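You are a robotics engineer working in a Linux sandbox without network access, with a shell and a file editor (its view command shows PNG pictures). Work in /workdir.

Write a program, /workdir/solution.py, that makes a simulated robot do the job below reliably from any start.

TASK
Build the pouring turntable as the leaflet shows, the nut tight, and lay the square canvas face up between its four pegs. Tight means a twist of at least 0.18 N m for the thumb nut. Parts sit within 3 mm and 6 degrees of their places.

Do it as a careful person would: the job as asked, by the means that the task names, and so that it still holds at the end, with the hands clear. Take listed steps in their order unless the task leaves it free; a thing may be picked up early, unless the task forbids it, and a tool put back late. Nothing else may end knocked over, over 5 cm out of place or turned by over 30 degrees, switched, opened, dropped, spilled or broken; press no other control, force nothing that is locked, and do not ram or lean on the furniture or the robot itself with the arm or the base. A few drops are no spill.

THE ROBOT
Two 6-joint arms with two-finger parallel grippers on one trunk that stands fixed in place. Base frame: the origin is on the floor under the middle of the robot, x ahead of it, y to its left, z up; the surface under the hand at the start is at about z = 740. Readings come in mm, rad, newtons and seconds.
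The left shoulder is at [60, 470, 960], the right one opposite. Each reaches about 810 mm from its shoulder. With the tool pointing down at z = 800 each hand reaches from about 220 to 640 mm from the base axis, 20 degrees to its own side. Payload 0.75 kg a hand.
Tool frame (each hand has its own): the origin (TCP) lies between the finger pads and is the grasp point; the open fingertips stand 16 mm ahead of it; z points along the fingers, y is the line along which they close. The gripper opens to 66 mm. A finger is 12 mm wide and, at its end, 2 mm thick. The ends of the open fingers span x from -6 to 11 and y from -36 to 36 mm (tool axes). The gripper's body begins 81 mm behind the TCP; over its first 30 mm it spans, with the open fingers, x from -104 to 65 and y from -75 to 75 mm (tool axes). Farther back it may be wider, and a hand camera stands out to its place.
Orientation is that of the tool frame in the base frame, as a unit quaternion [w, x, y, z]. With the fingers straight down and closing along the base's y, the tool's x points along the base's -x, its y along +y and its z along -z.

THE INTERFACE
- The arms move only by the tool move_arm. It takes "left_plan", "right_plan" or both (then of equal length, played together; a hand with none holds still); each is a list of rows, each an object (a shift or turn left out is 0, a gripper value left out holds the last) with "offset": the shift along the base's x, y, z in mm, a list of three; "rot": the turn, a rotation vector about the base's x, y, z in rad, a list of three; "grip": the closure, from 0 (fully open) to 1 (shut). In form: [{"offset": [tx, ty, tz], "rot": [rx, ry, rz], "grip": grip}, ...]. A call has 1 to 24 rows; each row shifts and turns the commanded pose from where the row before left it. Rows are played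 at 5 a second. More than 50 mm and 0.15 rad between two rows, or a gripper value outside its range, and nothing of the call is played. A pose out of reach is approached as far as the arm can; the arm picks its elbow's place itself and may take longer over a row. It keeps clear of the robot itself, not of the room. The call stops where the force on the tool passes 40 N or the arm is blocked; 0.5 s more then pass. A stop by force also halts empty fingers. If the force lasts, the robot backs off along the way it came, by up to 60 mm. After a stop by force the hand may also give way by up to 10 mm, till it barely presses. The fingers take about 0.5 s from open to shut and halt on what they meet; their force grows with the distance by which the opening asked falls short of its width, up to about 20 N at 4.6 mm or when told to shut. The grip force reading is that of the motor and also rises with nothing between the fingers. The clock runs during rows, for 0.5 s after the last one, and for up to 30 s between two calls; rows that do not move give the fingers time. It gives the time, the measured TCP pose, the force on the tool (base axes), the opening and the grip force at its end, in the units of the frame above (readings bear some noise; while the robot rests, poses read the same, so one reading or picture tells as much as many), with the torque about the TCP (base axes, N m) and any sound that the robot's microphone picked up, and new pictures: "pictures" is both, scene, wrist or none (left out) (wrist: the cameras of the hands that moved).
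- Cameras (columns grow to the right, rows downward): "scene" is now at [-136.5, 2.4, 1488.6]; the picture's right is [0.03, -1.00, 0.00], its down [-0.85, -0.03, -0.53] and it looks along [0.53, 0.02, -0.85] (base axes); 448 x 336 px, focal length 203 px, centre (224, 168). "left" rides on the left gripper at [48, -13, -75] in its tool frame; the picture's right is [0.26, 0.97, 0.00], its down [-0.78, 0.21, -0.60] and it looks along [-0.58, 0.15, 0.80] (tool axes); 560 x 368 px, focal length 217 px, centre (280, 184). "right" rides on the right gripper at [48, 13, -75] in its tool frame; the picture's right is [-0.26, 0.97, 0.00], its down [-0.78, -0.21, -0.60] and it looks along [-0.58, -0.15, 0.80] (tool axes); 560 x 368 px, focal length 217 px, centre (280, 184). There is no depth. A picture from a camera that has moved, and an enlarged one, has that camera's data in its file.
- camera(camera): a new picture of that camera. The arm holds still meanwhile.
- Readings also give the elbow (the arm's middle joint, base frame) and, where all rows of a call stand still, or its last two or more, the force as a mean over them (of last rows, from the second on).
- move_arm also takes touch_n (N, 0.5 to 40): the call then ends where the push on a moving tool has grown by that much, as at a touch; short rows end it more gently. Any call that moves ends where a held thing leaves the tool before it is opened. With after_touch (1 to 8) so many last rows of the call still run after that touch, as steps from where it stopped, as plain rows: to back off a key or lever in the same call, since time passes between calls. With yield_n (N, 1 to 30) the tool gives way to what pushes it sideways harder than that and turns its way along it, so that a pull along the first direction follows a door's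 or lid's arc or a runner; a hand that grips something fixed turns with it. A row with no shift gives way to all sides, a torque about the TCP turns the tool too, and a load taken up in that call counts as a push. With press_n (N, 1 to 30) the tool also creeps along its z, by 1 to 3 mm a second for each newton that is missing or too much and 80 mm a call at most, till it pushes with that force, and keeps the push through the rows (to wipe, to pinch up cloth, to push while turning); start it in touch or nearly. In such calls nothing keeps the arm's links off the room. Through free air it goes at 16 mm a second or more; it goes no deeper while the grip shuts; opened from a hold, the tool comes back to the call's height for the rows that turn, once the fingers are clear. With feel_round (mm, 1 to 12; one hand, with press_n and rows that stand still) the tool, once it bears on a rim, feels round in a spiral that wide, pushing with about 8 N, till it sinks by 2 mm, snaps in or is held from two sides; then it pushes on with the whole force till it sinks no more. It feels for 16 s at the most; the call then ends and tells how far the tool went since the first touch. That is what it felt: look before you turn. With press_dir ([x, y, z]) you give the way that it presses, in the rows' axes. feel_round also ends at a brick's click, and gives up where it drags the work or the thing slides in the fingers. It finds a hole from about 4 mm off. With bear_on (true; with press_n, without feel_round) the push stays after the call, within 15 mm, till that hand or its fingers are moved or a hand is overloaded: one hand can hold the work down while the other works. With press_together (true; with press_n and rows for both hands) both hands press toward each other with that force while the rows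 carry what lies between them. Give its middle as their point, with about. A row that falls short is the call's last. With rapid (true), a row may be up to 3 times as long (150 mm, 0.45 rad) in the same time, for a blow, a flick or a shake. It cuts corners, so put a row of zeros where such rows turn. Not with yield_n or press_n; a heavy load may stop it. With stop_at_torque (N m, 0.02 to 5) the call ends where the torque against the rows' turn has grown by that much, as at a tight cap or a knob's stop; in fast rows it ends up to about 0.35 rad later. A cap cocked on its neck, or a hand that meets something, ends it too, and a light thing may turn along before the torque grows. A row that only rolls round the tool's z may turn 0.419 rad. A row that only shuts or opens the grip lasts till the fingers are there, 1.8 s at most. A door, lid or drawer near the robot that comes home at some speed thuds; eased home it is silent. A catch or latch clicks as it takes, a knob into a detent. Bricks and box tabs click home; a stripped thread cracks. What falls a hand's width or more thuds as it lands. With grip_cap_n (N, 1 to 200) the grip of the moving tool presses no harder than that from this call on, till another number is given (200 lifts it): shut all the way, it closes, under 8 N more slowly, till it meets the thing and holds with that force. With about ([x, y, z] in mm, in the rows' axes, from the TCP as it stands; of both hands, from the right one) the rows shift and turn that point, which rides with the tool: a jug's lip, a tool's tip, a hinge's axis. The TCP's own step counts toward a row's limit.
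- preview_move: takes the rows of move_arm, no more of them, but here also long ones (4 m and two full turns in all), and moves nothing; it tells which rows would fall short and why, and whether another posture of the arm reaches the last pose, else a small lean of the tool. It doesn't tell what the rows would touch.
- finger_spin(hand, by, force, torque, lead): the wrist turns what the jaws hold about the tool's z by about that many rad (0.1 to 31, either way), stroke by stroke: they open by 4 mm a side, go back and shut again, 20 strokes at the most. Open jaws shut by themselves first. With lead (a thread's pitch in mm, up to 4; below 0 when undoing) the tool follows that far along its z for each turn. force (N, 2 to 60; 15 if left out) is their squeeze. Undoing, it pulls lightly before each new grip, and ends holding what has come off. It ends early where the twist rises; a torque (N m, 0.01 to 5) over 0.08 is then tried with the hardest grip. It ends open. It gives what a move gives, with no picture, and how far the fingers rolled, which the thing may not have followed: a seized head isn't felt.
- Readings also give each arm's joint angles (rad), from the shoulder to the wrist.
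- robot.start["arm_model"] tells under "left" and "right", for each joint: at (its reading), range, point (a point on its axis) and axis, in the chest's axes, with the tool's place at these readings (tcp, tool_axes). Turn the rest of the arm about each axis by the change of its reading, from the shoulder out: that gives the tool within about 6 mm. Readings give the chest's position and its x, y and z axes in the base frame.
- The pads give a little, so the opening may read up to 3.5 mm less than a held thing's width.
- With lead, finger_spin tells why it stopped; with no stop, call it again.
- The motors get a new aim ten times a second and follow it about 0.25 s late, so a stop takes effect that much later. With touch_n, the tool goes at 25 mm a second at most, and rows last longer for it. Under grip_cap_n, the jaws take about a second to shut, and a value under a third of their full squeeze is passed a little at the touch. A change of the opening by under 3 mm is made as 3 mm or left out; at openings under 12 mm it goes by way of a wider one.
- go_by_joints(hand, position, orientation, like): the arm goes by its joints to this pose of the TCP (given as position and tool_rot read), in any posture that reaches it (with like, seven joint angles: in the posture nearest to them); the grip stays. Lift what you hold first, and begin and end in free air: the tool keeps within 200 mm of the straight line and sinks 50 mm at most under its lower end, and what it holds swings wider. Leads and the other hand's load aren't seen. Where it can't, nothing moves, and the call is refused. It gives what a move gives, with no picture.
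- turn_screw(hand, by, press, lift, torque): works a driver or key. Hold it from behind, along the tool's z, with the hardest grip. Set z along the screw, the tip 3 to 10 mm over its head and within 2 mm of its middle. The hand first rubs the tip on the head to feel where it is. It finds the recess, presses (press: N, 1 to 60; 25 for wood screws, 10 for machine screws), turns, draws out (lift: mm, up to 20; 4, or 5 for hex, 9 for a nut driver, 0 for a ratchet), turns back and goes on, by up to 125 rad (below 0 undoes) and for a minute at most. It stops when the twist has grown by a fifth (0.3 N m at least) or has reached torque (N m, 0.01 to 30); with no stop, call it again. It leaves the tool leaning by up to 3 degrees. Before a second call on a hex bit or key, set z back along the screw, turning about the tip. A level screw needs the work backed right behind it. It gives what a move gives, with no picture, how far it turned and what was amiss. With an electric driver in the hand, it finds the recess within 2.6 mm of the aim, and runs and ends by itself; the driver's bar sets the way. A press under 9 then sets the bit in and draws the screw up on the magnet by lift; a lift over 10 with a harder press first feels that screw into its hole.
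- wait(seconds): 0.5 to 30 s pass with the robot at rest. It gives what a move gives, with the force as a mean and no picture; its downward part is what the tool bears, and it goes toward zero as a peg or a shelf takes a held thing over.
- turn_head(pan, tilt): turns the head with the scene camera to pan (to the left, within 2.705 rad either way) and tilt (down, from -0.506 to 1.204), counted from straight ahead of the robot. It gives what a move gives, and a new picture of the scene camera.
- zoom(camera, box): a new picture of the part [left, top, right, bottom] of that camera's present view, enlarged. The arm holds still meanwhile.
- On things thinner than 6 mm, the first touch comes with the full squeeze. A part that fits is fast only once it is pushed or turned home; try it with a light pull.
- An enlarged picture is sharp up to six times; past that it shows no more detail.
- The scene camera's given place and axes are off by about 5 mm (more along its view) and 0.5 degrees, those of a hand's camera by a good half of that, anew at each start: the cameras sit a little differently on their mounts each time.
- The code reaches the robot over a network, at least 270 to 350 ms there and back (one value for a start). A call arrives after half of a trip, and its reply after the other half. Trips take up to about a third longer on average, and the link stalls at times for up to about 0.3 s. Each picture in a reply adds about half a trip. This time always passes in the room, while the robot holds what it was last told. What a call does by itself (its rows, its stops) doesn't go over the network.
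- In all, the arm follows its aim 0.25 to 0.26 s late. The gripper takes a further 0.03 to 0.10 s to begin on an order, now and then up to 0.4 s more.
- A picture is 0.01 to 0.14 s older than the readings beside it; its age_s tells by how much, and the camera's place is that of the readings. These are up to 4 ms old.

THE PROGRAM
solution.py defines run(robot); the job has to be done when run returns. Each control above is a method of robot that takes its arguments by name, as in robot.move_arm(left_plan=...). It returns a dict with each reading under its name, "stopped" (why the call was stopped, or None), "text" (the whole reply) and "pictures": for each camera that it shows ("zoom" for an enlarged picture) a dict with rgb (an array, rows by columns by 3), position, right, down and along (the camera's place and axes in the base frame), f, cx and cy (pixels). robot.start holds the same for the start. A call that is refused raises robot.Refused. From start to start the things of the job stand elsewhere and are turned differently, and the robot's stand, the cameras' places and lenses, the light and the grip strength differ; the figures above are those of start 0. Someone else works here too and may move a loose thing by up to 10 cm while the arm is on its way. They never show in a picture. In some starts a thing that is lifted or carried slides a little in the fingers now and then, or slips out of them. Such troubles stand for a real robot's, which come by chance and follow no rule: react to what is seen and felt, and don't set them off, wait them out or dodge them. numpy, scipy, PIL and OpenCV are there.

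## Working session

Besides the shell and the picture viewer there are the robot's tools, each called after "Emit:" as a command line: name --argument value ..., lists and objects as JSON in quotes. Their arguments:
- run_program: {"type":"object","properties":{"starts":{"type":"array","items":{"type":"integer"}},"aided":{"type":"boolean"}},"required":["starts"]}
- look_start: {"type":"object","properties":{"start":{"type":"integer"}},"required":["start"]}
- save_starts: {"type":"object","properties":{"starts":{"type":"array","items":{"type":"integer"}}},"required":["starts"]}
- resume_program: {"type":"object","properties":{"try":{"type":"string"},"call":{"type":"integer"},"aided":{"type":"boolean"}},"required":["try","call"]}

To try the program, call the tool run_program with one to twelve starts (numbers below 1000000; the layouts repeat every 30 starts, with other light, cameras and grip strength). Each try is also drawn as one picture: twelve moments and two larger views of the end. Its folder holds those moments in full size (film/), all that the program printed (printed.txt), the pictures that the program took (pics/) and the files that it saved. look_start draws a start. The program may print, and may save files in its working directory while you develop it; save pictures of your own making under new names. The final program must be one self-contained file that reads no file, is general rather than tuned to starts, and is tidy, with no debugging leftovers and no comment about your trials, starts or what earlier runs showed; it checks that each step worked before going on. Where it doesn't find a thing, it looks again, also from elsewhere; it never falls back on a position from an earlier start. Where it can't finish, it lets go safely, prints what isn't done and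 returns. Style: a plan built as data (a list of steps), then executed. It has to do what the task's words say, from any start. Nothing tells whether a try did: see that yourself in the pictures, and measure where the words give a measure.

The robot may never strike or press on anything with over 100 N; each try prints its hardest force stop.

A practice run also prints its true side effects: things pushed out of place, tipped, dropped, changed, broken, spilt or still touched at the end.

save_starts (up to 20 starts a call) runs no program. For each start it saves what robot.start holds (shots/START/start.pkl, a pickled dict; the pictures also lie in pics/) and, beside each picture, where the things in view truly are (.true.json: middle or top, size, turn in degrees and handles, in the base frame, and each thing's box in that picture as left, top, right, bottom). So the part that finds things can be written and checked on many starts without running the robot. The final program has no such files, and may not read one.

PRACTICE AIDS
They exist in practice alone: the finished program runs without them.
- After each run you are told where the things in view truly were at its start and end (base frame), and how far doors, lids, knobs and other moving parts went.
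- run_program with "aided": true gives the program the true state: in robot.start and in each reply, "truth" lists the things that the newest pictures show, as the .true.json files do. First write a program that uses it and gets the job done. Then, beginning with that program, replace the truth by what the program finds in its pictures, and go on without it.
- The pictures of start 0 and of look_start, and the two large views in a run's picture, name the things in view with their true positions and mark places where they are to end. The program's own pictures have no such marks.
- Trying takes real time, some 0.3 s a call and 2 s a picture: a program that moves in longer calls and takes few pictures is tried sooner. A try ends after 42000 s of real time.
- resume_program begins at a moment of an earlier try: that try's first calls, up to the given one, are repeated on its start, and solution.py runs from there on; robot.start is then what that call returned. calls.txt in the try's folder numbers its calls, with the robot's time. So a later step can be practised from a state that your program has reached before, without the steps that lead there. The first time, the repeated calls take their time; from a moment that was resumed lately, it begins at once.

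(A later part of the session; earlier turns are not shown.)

```bash
cd /workdir && ls src dev && wc -l src/*.py && cat src/30_shapes.py src/50_world.py
```

```text
dev:
ba.pkl
base.py
build.sh
calls.py
ckpt.py
cmdint.py
colours.pkl
cone.py
cone2.py
ds_005_start0.pkl
ds_007_start1.pkl
ds_007_start2.pkl
ds_007_start3.pkl
ds_007_start9.pkl
e1.py
e2.py
e3.py
e4.py
e5.py
e6.py
ex1.py
ex10.py
ex11.py
ex12.py
ex13.py
ex14.py
ex2.py
ex3.py
ex4.py
ex5.py
ex6.py
ex7.py
ex8.py
ex9.py
fake.py
fit0.py
inhand.py
lg.sh
main.py
mc.py
mkckpt.py
mont.py
off.py
pegs.py
rec.py
replay.py
rows.pkl
show7.py
show7b.py
show7c.py
show7d.py
sub.py
sum.sh
t1.pkl
t1.py
t10.py
t11.py
t12.py
t13.py
t14.py
t15.py
t16.py
t17.py
t18.py
t19.py
t2.py
t20.py
t21.py
t22.py
t23.py
t24.py
t25.py
t26.py
t27.py
t3.py
t4.py
t5.py
t6.py
t7.py
t8.py
t9.py
truth.py
v1.py
v2.py
v3.py

src:
10_geometry.py
20_arm.py
30_shapes.py
40_vision.py
50_world.py
60_hand.py
70_bench.py
80_plans.py
85_skills.py
90_plan.py
   127 src/10_geometry.py
   132 src/20_arm.py
   233 src/30_shapes.py
    87 src/40_vision.py
   360 src/50_world.py
   221 src/60_hand.py
   369 src/70_bench.py
   314 src/80_plans.py
   596 src/85_skills.py
    77 src/90_plan.py
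  2516 total
# ---------------------------------------------------------------- shapes

@dataclass
class Circle:
    radius: float
    z: float
    x: float = 0.0

    @property
    def length(self):
        return 2 * math.pi * self.radius

    def sample(self, s, eye):
        c, n = np.cos(2 * np.pi * s), np.sin(2 * np.pi * s)
        return np.c_[self.x + self.radius * c, self.radius * n, 0 * s + self.z], np.c_[-n, c, 0 * s]


@dataclass
class Line:
    a: tuple
    b: tuple

    @property
    def length(self):
        return math.dist(self.a, self.b)

    def sample(self, s, eye):
        along = np.subtract(self.b, self.a)
        return self.a + np.outer(s, along), np.tile(along / self.length, (len(s), 1))


@dataclass
class Cylinder:
    """An upright cylinder; as an edge, its two flanks."""
    radius: float
    low: float
    high: float

    @property
    def length(self):
        return 2 * (self.high - self.low)

    def sample(self, s, eye):
        half = math.acos(min(1.0, self.radius / max(math.hypot(eye[0], eye[1]), 1e-6)))
        angle = math.atan2(eye[1], eye[0]) + half * (-1.0) ** np.arange(len(s))
        points = np.c_[self.radius * np.cos(angle), self.radius * np.sin(angle),
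                       self.low + s * (self.high - self.low)]
        return points, np.tile([0, 0, 1.0], (len(s), 1))

    def hides(self, points, rays, grow):
        with np.errstate(all="ignore"):
            a, b = ((z - points[:, 2]) / rays[:, 2] for z in (self.low - grow, self.high + grow))
            rr, rp = (rays[:, :2] ** 2).sum(1), (rays[:, :2] * points[:, :2]).sum(1)
            root = np.sqrt(rp ** 2 - rr * ((points[:, :2] ** 2).sum(1) - (self.radius + grow) ** 2))
            enter = np.maximum(np.minimum(a, b), (-rp - root) / rr)
            leave = np.minimum(np.maximum(a, b), (-rp + root) / rr)
            return np.maximum(enter, 0) < np.minimum(leave, 1)

    def distance(self, points):
        out = np.c_[np.hypot(points[:, 0], points[:, 1]) - self.radius,
                    np.maximum(self.low - points[:, 2], points[:, 2] - self.high)]
        return np.linalg.norm(np.maximum(out, 0), axis=1) + np.minimum(out.max(1), 0)


class Convex:
    """The points p with normal . p <= offset for each of its faces."""

    def __init__(self, faces):
        faces = np.array(faces, float)
        faces /= np.linalg.norm(faces[:, :3], axis=1)[:, None]
        self.normals, self.offsets = faces[:, :3], faces[:, 3]

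    def hides(self, points, rays, grow):
        rate = rays @ self.normals.T
        rate[np.abs(rate) < 1e-9] = 1e-9
        cross = (self.offsets + grow - points @ self.normals.T) / rate
        return np.where(rate < 0, cross, 0).max(1).clip(0) < np.where(rate > 0, cross, 1).min(1).clip(None, 1)

    def distance(self, points):
        return (points @ self.normals.T - self.offsets).max(1)


def box(x0, x1, y0, y1, z0, z1):
    return Convex([(-1, 0, 0, -x0), (1, 0, 0, x1), (0, -1, 0, -y0), (0, 1, 0, y1),
                   (0, 0, -1, -z0), (0, 0, 1, z1)])


def rectangle(x0, x1, y0, y1, z):
    corners = [(x0, y0, z), (x1, y0, z), (x1, y1, z), (x0, y1, z), (x0, y0, z)]
    return [Line(a, b) for a, b in itertools.pairwise(corners)]


@dataclass
class Shape:
    """A thing in its own frame, whose origin lies in the middle of its underside."""
    edges: list
    solids: list
    colour: str = ""
    face: tuple = ()        # the face that shows the colour: half length, half width, height
    inner: float = 0.0      # within this radius that face shows something else
    period: float = 0.0     # the turn after which it looks the same; 0 for a round thing
    height: float = 0.0
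    rests: tuple = ()       # the tilts at which it may lie when it has fallen
    reverse: str = ""       # the shape that it has the look of when it is upside down

    @property
    def radius(self):
        return math.hypot(*self.face[:2]) if self.period else self.face[0]

    @property
    def middle(self):
        """The height of the middle of the body that has the face."""
        return (self.face[2] + (0 if self.period else self.solids[0].low)) / 2

    def covers(self, x, y, grow=0.0):
        """Which places lie on the face, widened by grow."""
        if self.period:
            return (np.abs(x) <= self.face[0] + grow) & (np.abs(y) <= self.face[1] + grow)
        return np.hypot(x, y) <= self.face[0] + grow


def slab(half_length, half_width, height, colour, period=math.pi):
    extent = (-half_length, half_length, -half_width, half_width)
    return Shape(rectangle(*extent, height), [box(*extent, 0, height)], colour,
                 (half_length, half_width, height), period=period, height=height)


def ring(radius, height, bore, colour, **more):
    return Shape([Circle(radius, height), Circle(bore, height)], [Cylinder(radius, 0, height)], colour,
                 (radius, radius, height), bore, height=height, **more)


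HOLE_REACH = 82.0       # from the middle of a cross arm to its end holes
END_HOLES = [Circle(4.3, 14, x) for x in (-HOLE_REACH, HOLE_REACH)]
ARM_RESTS = (0.07, 0.18, 0.32, math.pi)

SHAPES = {
    "foot": Shape([Circle(70, 10), Circle(70, 0), Circle(12, 24), Circle(12, 30), Cylinder(12, 24, 30),
                   Cylinder(5, 30, 60.5), Circle(5, 60.5), Circle(3.5, 62)],
                  [Cylinder(70, 0, 10), Cylinder(50, 10, 14.5), Cylinder(30, 14.5, 19.5), Cylinder(12, 19.5, 30),
                   Cylinder(5, 30, 60.5), Cylinder(3.5, 60.5, 62)], "dark", (70, 70, 20), 14, height=62),
    "bearing": ring(17.5, 11, 5.3, "grey", rests=(0.5, 1.0)),
    "hub": Shape([Circle(24, 28), Circle(24, 0), Cylinder(24, 0, 28), Cylinder(4, 28, 50), Circle(3, 51)],
                 [Cylinder(24, 0, 28), Cylinder(4, 28, 50)], "dark", (24, 24, 28), 6, height=51,
                 rests=(1.57, 2.3)),
    "stud": Shape([Cylinder(4, 28, 50), Circle(3, 51)], [Cylinder(4, 28, 50), Cylinder(3, 50, 51)], face=(5, 5, 51), height=51),
    "blue arm": Shape(rectangle(-100, -15.6, -15, 15, 14) + rectangle(15.6, 100, -15, 15, 14) + END_HOLES
                      + [Circle(4.5, 6.7)] + [Line((-100, y, 0), (100, y, 0)) for y in (-15, 15)]
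                      + [Line((-15.6, y, 6.7), (15.6, y, 6.7)) for y in (-15, 15)],
                      [box(-100, -15.6, -15, 15, 0, 14), box(15.6, 100, -15, 15, 0, 14),
                       box(-16, 16, -15, 15, 0, 6.7)], "blue", (100, 15, 14), 6, math.pi, 14, ARM_RESTS, "pink arm"),
    "pink arm": Shape(rectangle(-100, 100, -15, 15, 14) + END_HOLES + [Circle(4.5, 14)],
                      [box(-100, 100, -15, 15, 0, 14)], "pink", (100, 15, 14), 6, math.pi, 14, ARM_RESTS, "blue arm"),
    "washer": ring(12, 2, 4.3, "grey", rests=(0.55,)),
    "nut": ring(13.8, 11, 4.25, "brass", rests=(0.5, 1.0), reverse="nut"),
    "peg": Shape([Circle(14, 24), Circle(14, 12), Cylinder(14, 12, 24), Cylinder(6, 24, 34), Circle(6, 34),
                  Circle(6, 24), Circle(2, 38), Cylinder(4, 1, 12), Circle(3.5, 0)],
                 [Cylinder(14, 12, 24), Cylinder(6, 24, 34), Cylinder(4, 0, 12), Cylinder(2, 34, 38)],
                 "yellow", (14, 14, 24), height=38, rests=(0.45, 0.84, 1.57, 2.24)),
    "canvas": Shape(rectangle(-75, 75, -75, 75, 17) + rectangle(-75, 75, -75, 75, 0)
                    + [Line((x, y, 0), (x, y, 17)) for x in (-75, 75) for y in (-75, 75)],
                    [box(-75, 75, -75, 75, 0, 17)], "white", (75, 75, 17), 0, math.pi / 2, 17),
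    "stand": slab(30, 65, 40, "wood"),
    "peg block": slab(105, 20, 16, "wood"),
    "washer board": slab(55, 28, 8, "wood"),
    "rib": slab(4, 21, 8, "wood"),
    "leaflet": Shape([Line((0, -210, 4), (0, 210, 4))] + [Line((0, y, 4), (143, y, 264)) for y in (-210, 210)],
                     [Convex([(-260, 0, 143, 143 * 4), (1, 0, 0, 195), (0, -1, 0, 210), (0, 1, 0, 210),
                              (0, 0, 1, 266)])], "grey", (30, 210, 4), period=2 * math.pi, height=266),
    "spinning hand": Shape([], [Cylinder(35, 85, 145), Cylinder(62, 145, 180), Cylinder(82, 180, 198),
                                Cylinder(110, 198, 400)], face=(110, 110, 0), height=400),
    "deck": Shape([], [box(-400, 178, -700, 700, 0, 96)], face=(2000, 2000, 0)),
}


def gripper_shape(gap):
    """A gripper in the tool's frame, with the edges of its fingertips."""
    edges = []
    solids = [box(-33, 33, -75, 75, -115, -81), box(38, 63, -25, 25, -100, -86),
              box(-104, -45, -26, 26, -165, -98), box(-40, 40, -40, 40, -235, -115)]
    for s in (-1, 1):
        y = gap / 2
        inner, outer = np.array([-2.5, s * y, 16]), np.array([7.2, s * (y + 1.5), 16])
        edges += [Line(inner, (7.2, s * y, 16)),
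                  Line(inner, inner + 25 * np.array([-0.34, s * 0.095, -1])),
                  Line(outer, outer + 25 * np.array([0.2, s * 0.435, -1]))]
        solids.append(Convex([(0, 0, 1, 16), (0, 0, -1, 80), (0, -s, 0, -y),
                              (0, s, 0.435, y + 1.5 + 0.435 * 16),
                              (-1, 0, 0.34, 2.5 + 0.34 * 16), (1, 0, 0.2, 7.2 + 0.2 * 16)]))
        solids.append(box(0, 30, *sorted((s * (y + 10), s * (y + 45))), -81, -49))
    return Shape(edges, solids, face=(110, 110, 0), height=235)


def lattice(*ranges):
    """Points on the surface of a box that is given as (from, to, count) for each axis."""
    points = np.stack(np.meshgrid(*(np.linspace(*r) for r in ranges)), -1).reshape(-1, 3)
    return points[((points == points.min(0)) | (points == points.max(0))).any(1)]


def finger_points(gap):
    sections = []
    for back, s in itertools.product((0, 4, 9, 15, 22, 30, 39, 49, 60, 72, 85), (-1, 1)):
        wide = min(back, 64)
        sections.append(lattice((-2.7 - 0.34 * wide, 7.4 + 0.2 * wide + 8 * (back > 60), 4),
                                (s * gap / 2, s * (gap / 2 + 2 + 0.435 * wide), 2 if back < 20 else 3),
                                (16 - back, 16 - back, 1)))
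    return np.vstack(sections)


def body_points(side):
    """The gripper's rail, its two cameras and the wrist, in the tool's frame."""
    y = -13 if side == "left" else 13
    return np.vstack([lattice((-33, 33, 5), (-75, 75, 11), (-115, -81, 3)),
                      lattice((38, 63, 3), (y - 12, y + 12, 3), (-92, -66, 3)),
                      lattice((-104, -45, 5), (-26, 26, 4), (-165, -98, 4)),
                      lattice((-40, 40, 4), (-40, 40, 4), (-235, -115, 6))])


def shape_points(shape):
    """Points all over a thing's edges."""
    counts = [max(4, int(edge.length / 9)) for edge in shape.edges]
    points = np.vstack([edge.sample((np.arange(n) + 0.5) / n, (1e3, 0, 0))[0]
                        for edge, n in zip(shape.edges, counts)])
    top = points[points[:, 2] == shape.face[2]]
    return np.vstack([points, top * [1, 1, 0]]) if len(shape.solids) == 1 else points


def lying(shape, angle):
    """The pose of a thing that lies tipped by this angle, with its body over the origin."""
    rise = shape.face[0] * math.sin(angle) + (shape.face[2] - shape.middle) * abs(math.cos(angle))
    return shift(z=rise) @ turn_y(angle) @ shift(z=-shape.middle)


# ---------------------------------------------------------------- the estimate of the world

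class Frame:
    """A pose, known up to a twist in its own axes, that rides on a parent frame."""

    def __init__(self, world, parent, local, spread):
        self.world, self.parent, self.local = world, parent, local
        self.slots = world.add(self, spread)

    @property
    def pose(self):
        return self.local if self.parent is None else self.parent.pose @ self.local

    def jacobian(self):
        """How the frame moves, as a twist in the base frame, with each entry of the filter."""
        J = np.zeros((6, len(self.world.covariance))) if self.parent is None else self.parent.jacobian()
        J[:, self.slots] += adjoint(self.pose)
        return J

    def correct(self, change):
        self.local = self.local @ from_twist(change)


class Flange:
    """Where an arm truly ends: its base is shifted and its joints read off by fixed amounts."""

    def __init__(self, world, arm):
        self.world, self.arm, self.local = world, arm, np.zeros(9)
        self.slots = world.add(self, [5, 5, 5, 0.012, 0.015, 0.025, 0.045, 0.045, 0.05])
        self.key = self.known = None

    def state(self):
        key = (self.arm.q.tobytes(), self.local.tobytes())
        if key != self.key:
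            q, base = self.arm.q + self.local[3:], self.local[:3]
            self.key = key
            self.known = pose(t=base) @ self.arm.kinematics.tool(q), self.arm.kinematics.jacobian(q, -base)
        return self.known

    @property
    def pose(self):
        return self.state()[0]

    def jacobian(self):
        J = np.zeros((6, len(self.world.covariance)))
        J[:, self.slots] = np.c_[np.eye(6)[:, :3], self.state()[1]]
        return J

    def correct(self, change):
        self.local = self.local + change


class Thing(Frame):
    def __init__(self, world, name, shape, parent=None):
        super().__init__(world, parent, np.eye(4), np.zeros(6))
        self.name, self.shape, self.known = name, shape, parent is not None
        self.makes_way = parent is not None     # true of a gripper that is not busy

    @property
    def root(self):
        """The lowest of the things that this one is mounted on."""
        return self.parent.root if isinstance(self.parent, Thing) else self


@dataclass
class Match:
    """How a thing's model fits a picture."""
    score: float = 0.0
    seen: float = 0.0       # the share of its edges that is in view
    surprise: float = 0.0   # how far it is from where it was expected, in standard deviations
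    good: bool = False
    pose: np.ndarray = None

    def __bool__(self):
        return bool(self.good)


class World:
    """The Kalman filter over all frames."""

    def __init__(self):
        self.frames, self.things, self.covariance = [], [], np.zeros((0, 0))
< truncated lines 426-437 >
...that frame, in which spread is meant."""
        A = np.eye(len(spread)) if axes is None else adjoint(axes)
        self.covariance[frame.slots, frame.slots] += A @ np.diag(np.square(spread)) @ A.T

    def put(self, thing, parent, local, spread, axes=None):
        """Gives a thing a new place, forgetting the old one."""
        thing.parent, thing.local, thing.known = parent, local, True
        self.covariance[thing.slots] = self.covariance[:, thing.slots] = 0
        self.loosen(thing, spread, axes)

    def hand_over(self, thing, parent):
        """Lets a thing ride on another frame from where it is."""
        T, J = thing.pose, thing.jacobian()
        F = np.eye(len(self.covariance))
        F[thing.slots] = adjoint(inverse(T)) @ (J if parent is None else J - parent.jacobian())
        self.covariance = F @ self.covariance @ F.T
        thing.parent, thing.local = parent, T if parent is None else inverse(parent.pose) @ T

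    def pin(self, thing, axis, value, spread):
        """Takes in that one coordinate of a thing on its parent is known."""
        column = self.covariance[:, thing.slots.start + axis]
        gain = column / (column[thing.slots.start + axis] + spread ** 2)
        self.covariance = self.covariance - np.outer(gain, column)
        self.restore(self.snapshot(), gain * (value - thing.local[axis, 3]))

    def fade(self, frame, spread, keep):
        """Lets a frame's estimate fade toward none, with that spread."""
        frame.local = from_twist(keep * to_twist(frame.local))
        self.covariance[frame.slots] *= keep
        self.covariance[:, frame.slots] *= keep
        self.loosen(frame, np.array(spread) * math.sqrt(1 - keep ** 2))

    def snapshot(self):
        return [frame.local for frame in self.frames]

    def restore(self, snapshot, change=None):
        for frame, local in zip(self.frames, snapshot):
            frame.local = local
            if change is not None:
                frame.correct(change[frame.slots])

    @staticmethod
    def relative(thing, other):
        """How the thing moves against another frame, in its own axes, with each entry of the filter."""
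        return adjoint(inverse(thing.pose)) @ (thing.jacobian() - other.jacobian())

    def in_sight(self, view, points, skip=()):
        """Which points of the base frame are in the picture and not behind something."""
        camera = view.camera.pose
        visible = view.shows(apply(inverse(camera), points))
        for other in self.things:
            if other in skip or not other.known or not visible.any():
                continue
            back = inverse(other.pose)
            near, eye = apply(back, points[visible]), apply(back, camera[:3, 3])
            rays = eye - near
            share = np.clip(-(near * rays).sum(1) / (rays * rays).sum(1), 0, 1)
            if np.linalg.norm(near + share[:, None] * rays, axis=1).min() > other.shape.radius + other.shape.height:
                continue
            grow = 1.0 if other.name == "gripper" else -0.12
            visible[visible] = ~np.any([solid.hides(near, rays, grow) for solid in other.shape.solids], 0)
        return visible

    def outline(self, view, thing):
        """Points and tangents of the thing's edges that should be seen, and their share of all."""
        shape, flip = thing.shape, np.eye(4)
        if shape.reverse and apply(inverse(thing.pose), view.camera.pose[:3, 3])[2] < 0:
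            shape, flip = SHAPES[shape.reverse], shift(z=shape.height) @ turn_x(math.pi)
        eye = apply(inverse(thing.pose @ flip), view.camera.pose[:3, 3])
        density = view.focal / max(np.linalg.norm(eye), 30) / 4
        counts = [int(np.clip(edge.length * density, 4, 70)) for edge in shape.edges]
        samples = [edge.sample((np.arange(n) + 0.5) / n, eye) for edge, n in zip(shape.edges, counts)]
        points, tangents = (np.vstack(part) for part in zip(*samples))
        if thing.name == "gripper":
            facing = np.ones(len(points), bool)
        else:
            facing = ~np.any([solid.hides(points, eye - points, -0.12) for solid in shape.solids], 0)
        lengths = np.repeat([edge.length / n for edge, n in zip(shape.edges, counts)], counts)[facing]
        points, tangents = apply(flip, points[facing]), tangents[facing] @ flip[:3, :3].T
        visible = self.in_sight(view, apply(thing.pose, points), skip=[thing])
        return points[visible], tangents[visible], lengths[visible].sum() / (lengths.sum() + 1e-9)

    @staticmethod
    def linearise(view, M, points, tangents):
        """Pixels and normals of edge points, and how the pixels move with a twist of the thing."""
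        at = apply(M, points)
        lens = np.zeros((len(at), 2, 3))
        lens[:, 0, 0] = lens[:, 1, 1] = 1
        lens[:, :, 2] = -at[:, :2] / at[:, 2:]
        lens = lens * (view.focal / at[:, 2])[:, None, None] @ M[:3, :3]
        along = np.einsum("nij,nj->ni", lens, tangents)
        normals = np.c_[-along[:, 1], along[:, 0]] / (np.linalg.norm(along, axis=1)[:, None] + 1e-9)
        motion = np.concatenate([lens, np.cross(points[:, None], lens)], axis=2)
        return view.project(at), normals, motion, np.einsum("ni,nij->nj", normals, motion)

    @staticmethod
    def sweep(view, pixels, normals, motion, rows, doubt):
        """Searches the likely twists on a grid; gives the best and the grid's step in pixels."""
        values, vectors = np.linalg.eigh(doubt)
        root = vectors * np.sqrt(np.maximum(values, 0))
        _, spreads, ways = np.linalg.svd(rows @ root / math.sqrt(len(rows)), full_matrices=False)
        spreads, ways = spreads[:6], ways[:6]
        if spreads[0] < 1.5:
            return None, 0.0
        step = 1.5
        while np.prod(2 * np.floor(3.2 * spreads / step) + 1) > 6000:
            step *= 1.25
        ranges = [np.arange(-n, n + 1) * step / max(s, 1e-9)
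                  for s, n in zip(spreads, np.floor(3.2 * spreads / step))]
        grid = np.stack(np.meshgrid(*ranges), -1).reshape(-1, len(ranges))
        grid = grid[np.linalg.norm(grid, axis=1) < 3.6]
        twists = grid @ ways @ root.T
        some = np.linspace(0, len(pixels) - 1, min(len(pixels), 200)).astype(int)
        moved = pixels[some] + np.einsum("nij,kj->kni", motion[some], twists)
        support = view.edge_support(moved, normals[some], min(6, max(1, round(step * 0.6))))
        return twists[(support - 0.006 * (grid ** 2).sum(1)).argmax()], step

    def align(self, view, things):
        """Finds roughly how a camera stands, from all these things at once."""
        for _ in range(3):
            parts = []
            for thing in things:
                points, tangents, _ = self.outline(view, thing)
                if len(points) >= 8:
                    M, H = inverse(view.camera.pose) @ thing.pose, self.relative(thing, view.camera)
                    pixels, normals, motion, rows = self.linearise(view, M, points, tangents)
                    parts.append((pixels, normals, motion @ H, rows @ H))
            if len(parts) < 3:
                return
            pixels, normals, motion, rows = map(np.concatenate, zip(*parts))
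            P = self.covariance
            if ((rows @ P) * rows).sum(1).mean() < 4 ** 2:
                return
            change, step = self.sweep(view, pixels, normals, motion, rows, P)
            information = rows.T @ rows / len(rows) / (0.7 * step) ** 2
            self.restore(self.snapshot(), change)
            P = np.linalg.solve(np.eye(len(P)) + P @ information, P)
            self.covariance = (P + P.T) / 2

    def fit(self, view, thing, search=None, commit=True):
        """Fits the thing's edges to a picture and, if they fit, learns from it.

        search is the spread of the search in the thing's axes, if not that of the filter.
        """
        points, tangents, seen = self.outline(view, thing)
        if len(points) < 12 or (seen < 0.15 and thing.parent is None):
            return Match()
        eye = apply(inverse(thing.pose), view.camera.pose[:3, 3])
        pixel = np.linalg.norm(eye) / view.focal
        size = min(thing.shape.radius, 40)
        slack = np.diag([0.05 ** 2 + (0.15 * pixel) ** 2] * 3 + [(0.1 / size) ** 2 + (0.3 * pixel / size) ** 2] * 3)
        slack[:3, :3] += np.outer(eye, eye) * ((0.02 ** 2 + (0.15 * pixel) ** 2) / size ** 2)
        slack += np.diag(np.square(view.camera.SLACK))
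        before, P = self.snapshot(), self.covariance
        change, own = np.zeros(len(P)), np.zeros(6)
        H = self.relative(thing, view.camera)
        doubt = H @ P @ H.T + slack if search is None else np.diag(np.square(search))
        spreads, sweeps = [2.5, 1.8, 1.3, 1.0, 1.0], 3
        while spreads:
            M = inverse(view.camera.pose) @ thing.pose @ from_twist(own)
            pixels, normals, motion, rows = self.linearise(view, M, points, tangents)
            twist, step = self.sweep(view, pixels, normals, motion, rows, doubt) if sweeps else (None, 0)
            if twist is not None:
                information = rows.T @ rows / len(rows) / (0.4 * step) ** 2
                pull = information @ twist
                doubt = doubt @ np.linalg.inv(np.eye(6) + information / 4 @ doubt)
                sweeps -= 1
            else:
                sweeps, spread = 0, spreads.pop(0)
                distance, weight = view.nearest_edges(pixels, normals, spread)
                information = rows.T @ (rows * weight[:, None]) / spread ** 2
                pull = rows.T @ (weight * distance) / spread ** 2
            H = self.relative(thing, view.camera)
            prior = H @ P @ H.T + slack
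            gain = np.linalg.inv(np.eye(6) + information @ prior)
            push = gain @ (pull + information @ (H @ change + own))
            change, own = P @ H.T @ push, slack @ push
            self.restore(before, change)
            if sweeps or len(spreads) == 3:
                points, tangents, _ = self.outline(view, thing)
                if len(points) < 12:
                    self.restore(before)
                    return Match(seen=seen)
        match = Match(float(weight.mean()), seen, math.sqrt(max(push @ prior @ push, 0)), pose=thing.pose)
        any_colour = thing.shape.colour in METALS and (search is None or match.score > 0.72)
        match.good = match.score > 0.33 and match.surprise < 6 and (any_colour or self.has_colour(view, thing))
        if match.good and commit:
            P = P - P @ H.T @ gain @ information @ H @ P
            self.covariance = (P + P.T) / 2
        else:
            self.restore(before)
        return match

    def has_colour(self, view, thing):
        shape = thing.shape
        if not shape.colour or thing.name == "leaflet":
            return True
        x, y = np.mgrid[-1:1:11j, -1:1:11j].reshape(2, -1) * np.array(shape.face[:2])[:, None]
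        on_face = shape.covers(x, y, -1.5) & (np.hypot(x, y) > shape.inner + 1)
        points = apply(thing.pose, np.c_[x, y, 0 * x + shape.face[2]][on_face])
        points = points[self.in_sight(view, points)]
        return len(points) < 6 or shows_colour(view.colours(points), shape.colour, False).mean() > 0.4

    def balance(self, view):
        """Sets a picture's colour gains by the bare table; False if too little of it is seen."""
        camera = view.camera.pose
        pixels = np.mgrid[0.05:0.95:24j, 0.05:0.95:16j].reshape(2, -1).T * view.size
        rays = np.c_[(pixels - view.centre) / view.focal, np.ones(len(pixels))] @ camera[:3, :3].T
        rays = rays[rays[:, 2] < -0.1]
        points = camera[:3, 3] + rays * ((TABLE + 0.5 - camera[2, 3]) / rays[:, 2:])
        points = points[(np.abs(points[:, 0] - 410) < 210) & (np.abs(points[:, 1]) < 480)]
        points = points[self.in_sight(view, points)]
        if len(points) < 30:
            return False
        view.gains = np.ones(3)
        view.gains = np.array([140, 95, 65]) / np.maximum(np.median(view.colours(points), 0), 5)
        return True

    def candidates(self, view, thing, level, support):
        """Places at which a thing that stands on that level might be, by its colour, best first."""
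        shape = thing.shape
        cell = 1.5 if shape.radius < 30 else 3.0
        x, y = np.mgrid[150:798:cell, -552:552:cell]
        points = np.stack([x, y, np.full(x.shape, level + shape.face[2] + 0.5)], -1)
        eye, stride = view.camera.pose[:3, 3], round(6 / cell)
        some = points[stride // 2::stride, stride // 2::stride]
        rays = some.reshape(-1, 3) - eye
        ground = [other for other in self.things if other.shape.colour == "wood"
                  or support and other.root is support.root and other.shape.colour != shape.colour]
        valid = self.in_sight(view, eye + rays * (TABLE - eye[2]) / rays[:, 2:], skip=ground + [thing])
        valid &= view.focal > 0.42 * np.linalg.norm(rays, axis=1)
        valid = np.kron(valid.reshape(some.shape[:2]), np.ones((stride, stride), bool)).ravel()
        points = points.reshape(-1, 3)
        valid[valid] = view.shows(apply(inverse(view.camera.pose), points[valid]))
        if valid.sum() < 50:
            return []
        hit = np.zeros(x.size, np.float32)
        hit[valid] = shows_colour(view.colours(points[valid]), shape.colour, True)
        if hit.sum() * cell ** 2 < 0.5 * shape.face[0] * shape.face[1]:
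            return []
        hit, valid = hit.reshape(x.shape), valid.reshape(x.shape).astype(np.float32)
        rim = min(20, 0.3 * shape.radius + 3)
        half = int((shape.radius + 2 * rim) / cell)
        u, v = np.mgrid[-half:half + 1, -half:half + 1] * cell
        best, yaws = np.full(x.shape, -1.0), np.zeros(x.shape)
        angles = np.arange(0, shape.period, 8 / shape.radius) if shape.period else [0.0]
        for yaw in np.arange(-0.5, 0.5, 0.03) if thing.name == "leaflet" else angles:
            a, b = u * math.cos(yaw) + v * math.sin(yaw), v * math.cos(yaw) - u * math.sin(yaw)
            inside = shape.covers(a, b) & (np.hypot(a, b) >= shape.inner)
            around = shape.covers(a, b, rim + 2) & ~shape.covers(a, b, 2)
            if thing.name == "leaflet":
                inside, around = inside & (a > 0), (inside & (a < -3)) | (around & (a > 0) & (a < shape.face[0]))
            (sum_in, seen_in), (sum_out, seen_out) = (
                [cv2.filter2D(image, -1, (mask / mask.sum()).astype(np.float32), borderType=cv2.BORDER_CONSTANT)
                 for image in (hit, valid)] for mask in (inside, around))
            score = sum_in / (seen_in + 0.03) - 0.8 * sum_out / (seen_out + 0.03)
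            score = np.where(seen_in > 0.45, score, -1)
            yaws[score > best] = yaw
            best = np.maximum(best, score)
        found = []
        while len(found) < 4 and best.max() > 0.3:
            at = np.unravel_index(best.argmax(), best.shape)
            found.append(shift(x[at], y[at], level) @ turn_z(yaws[at]))
            best[np.hypot(x - x[at], y - y[at]) < shape.radius] = -1
        return found
```

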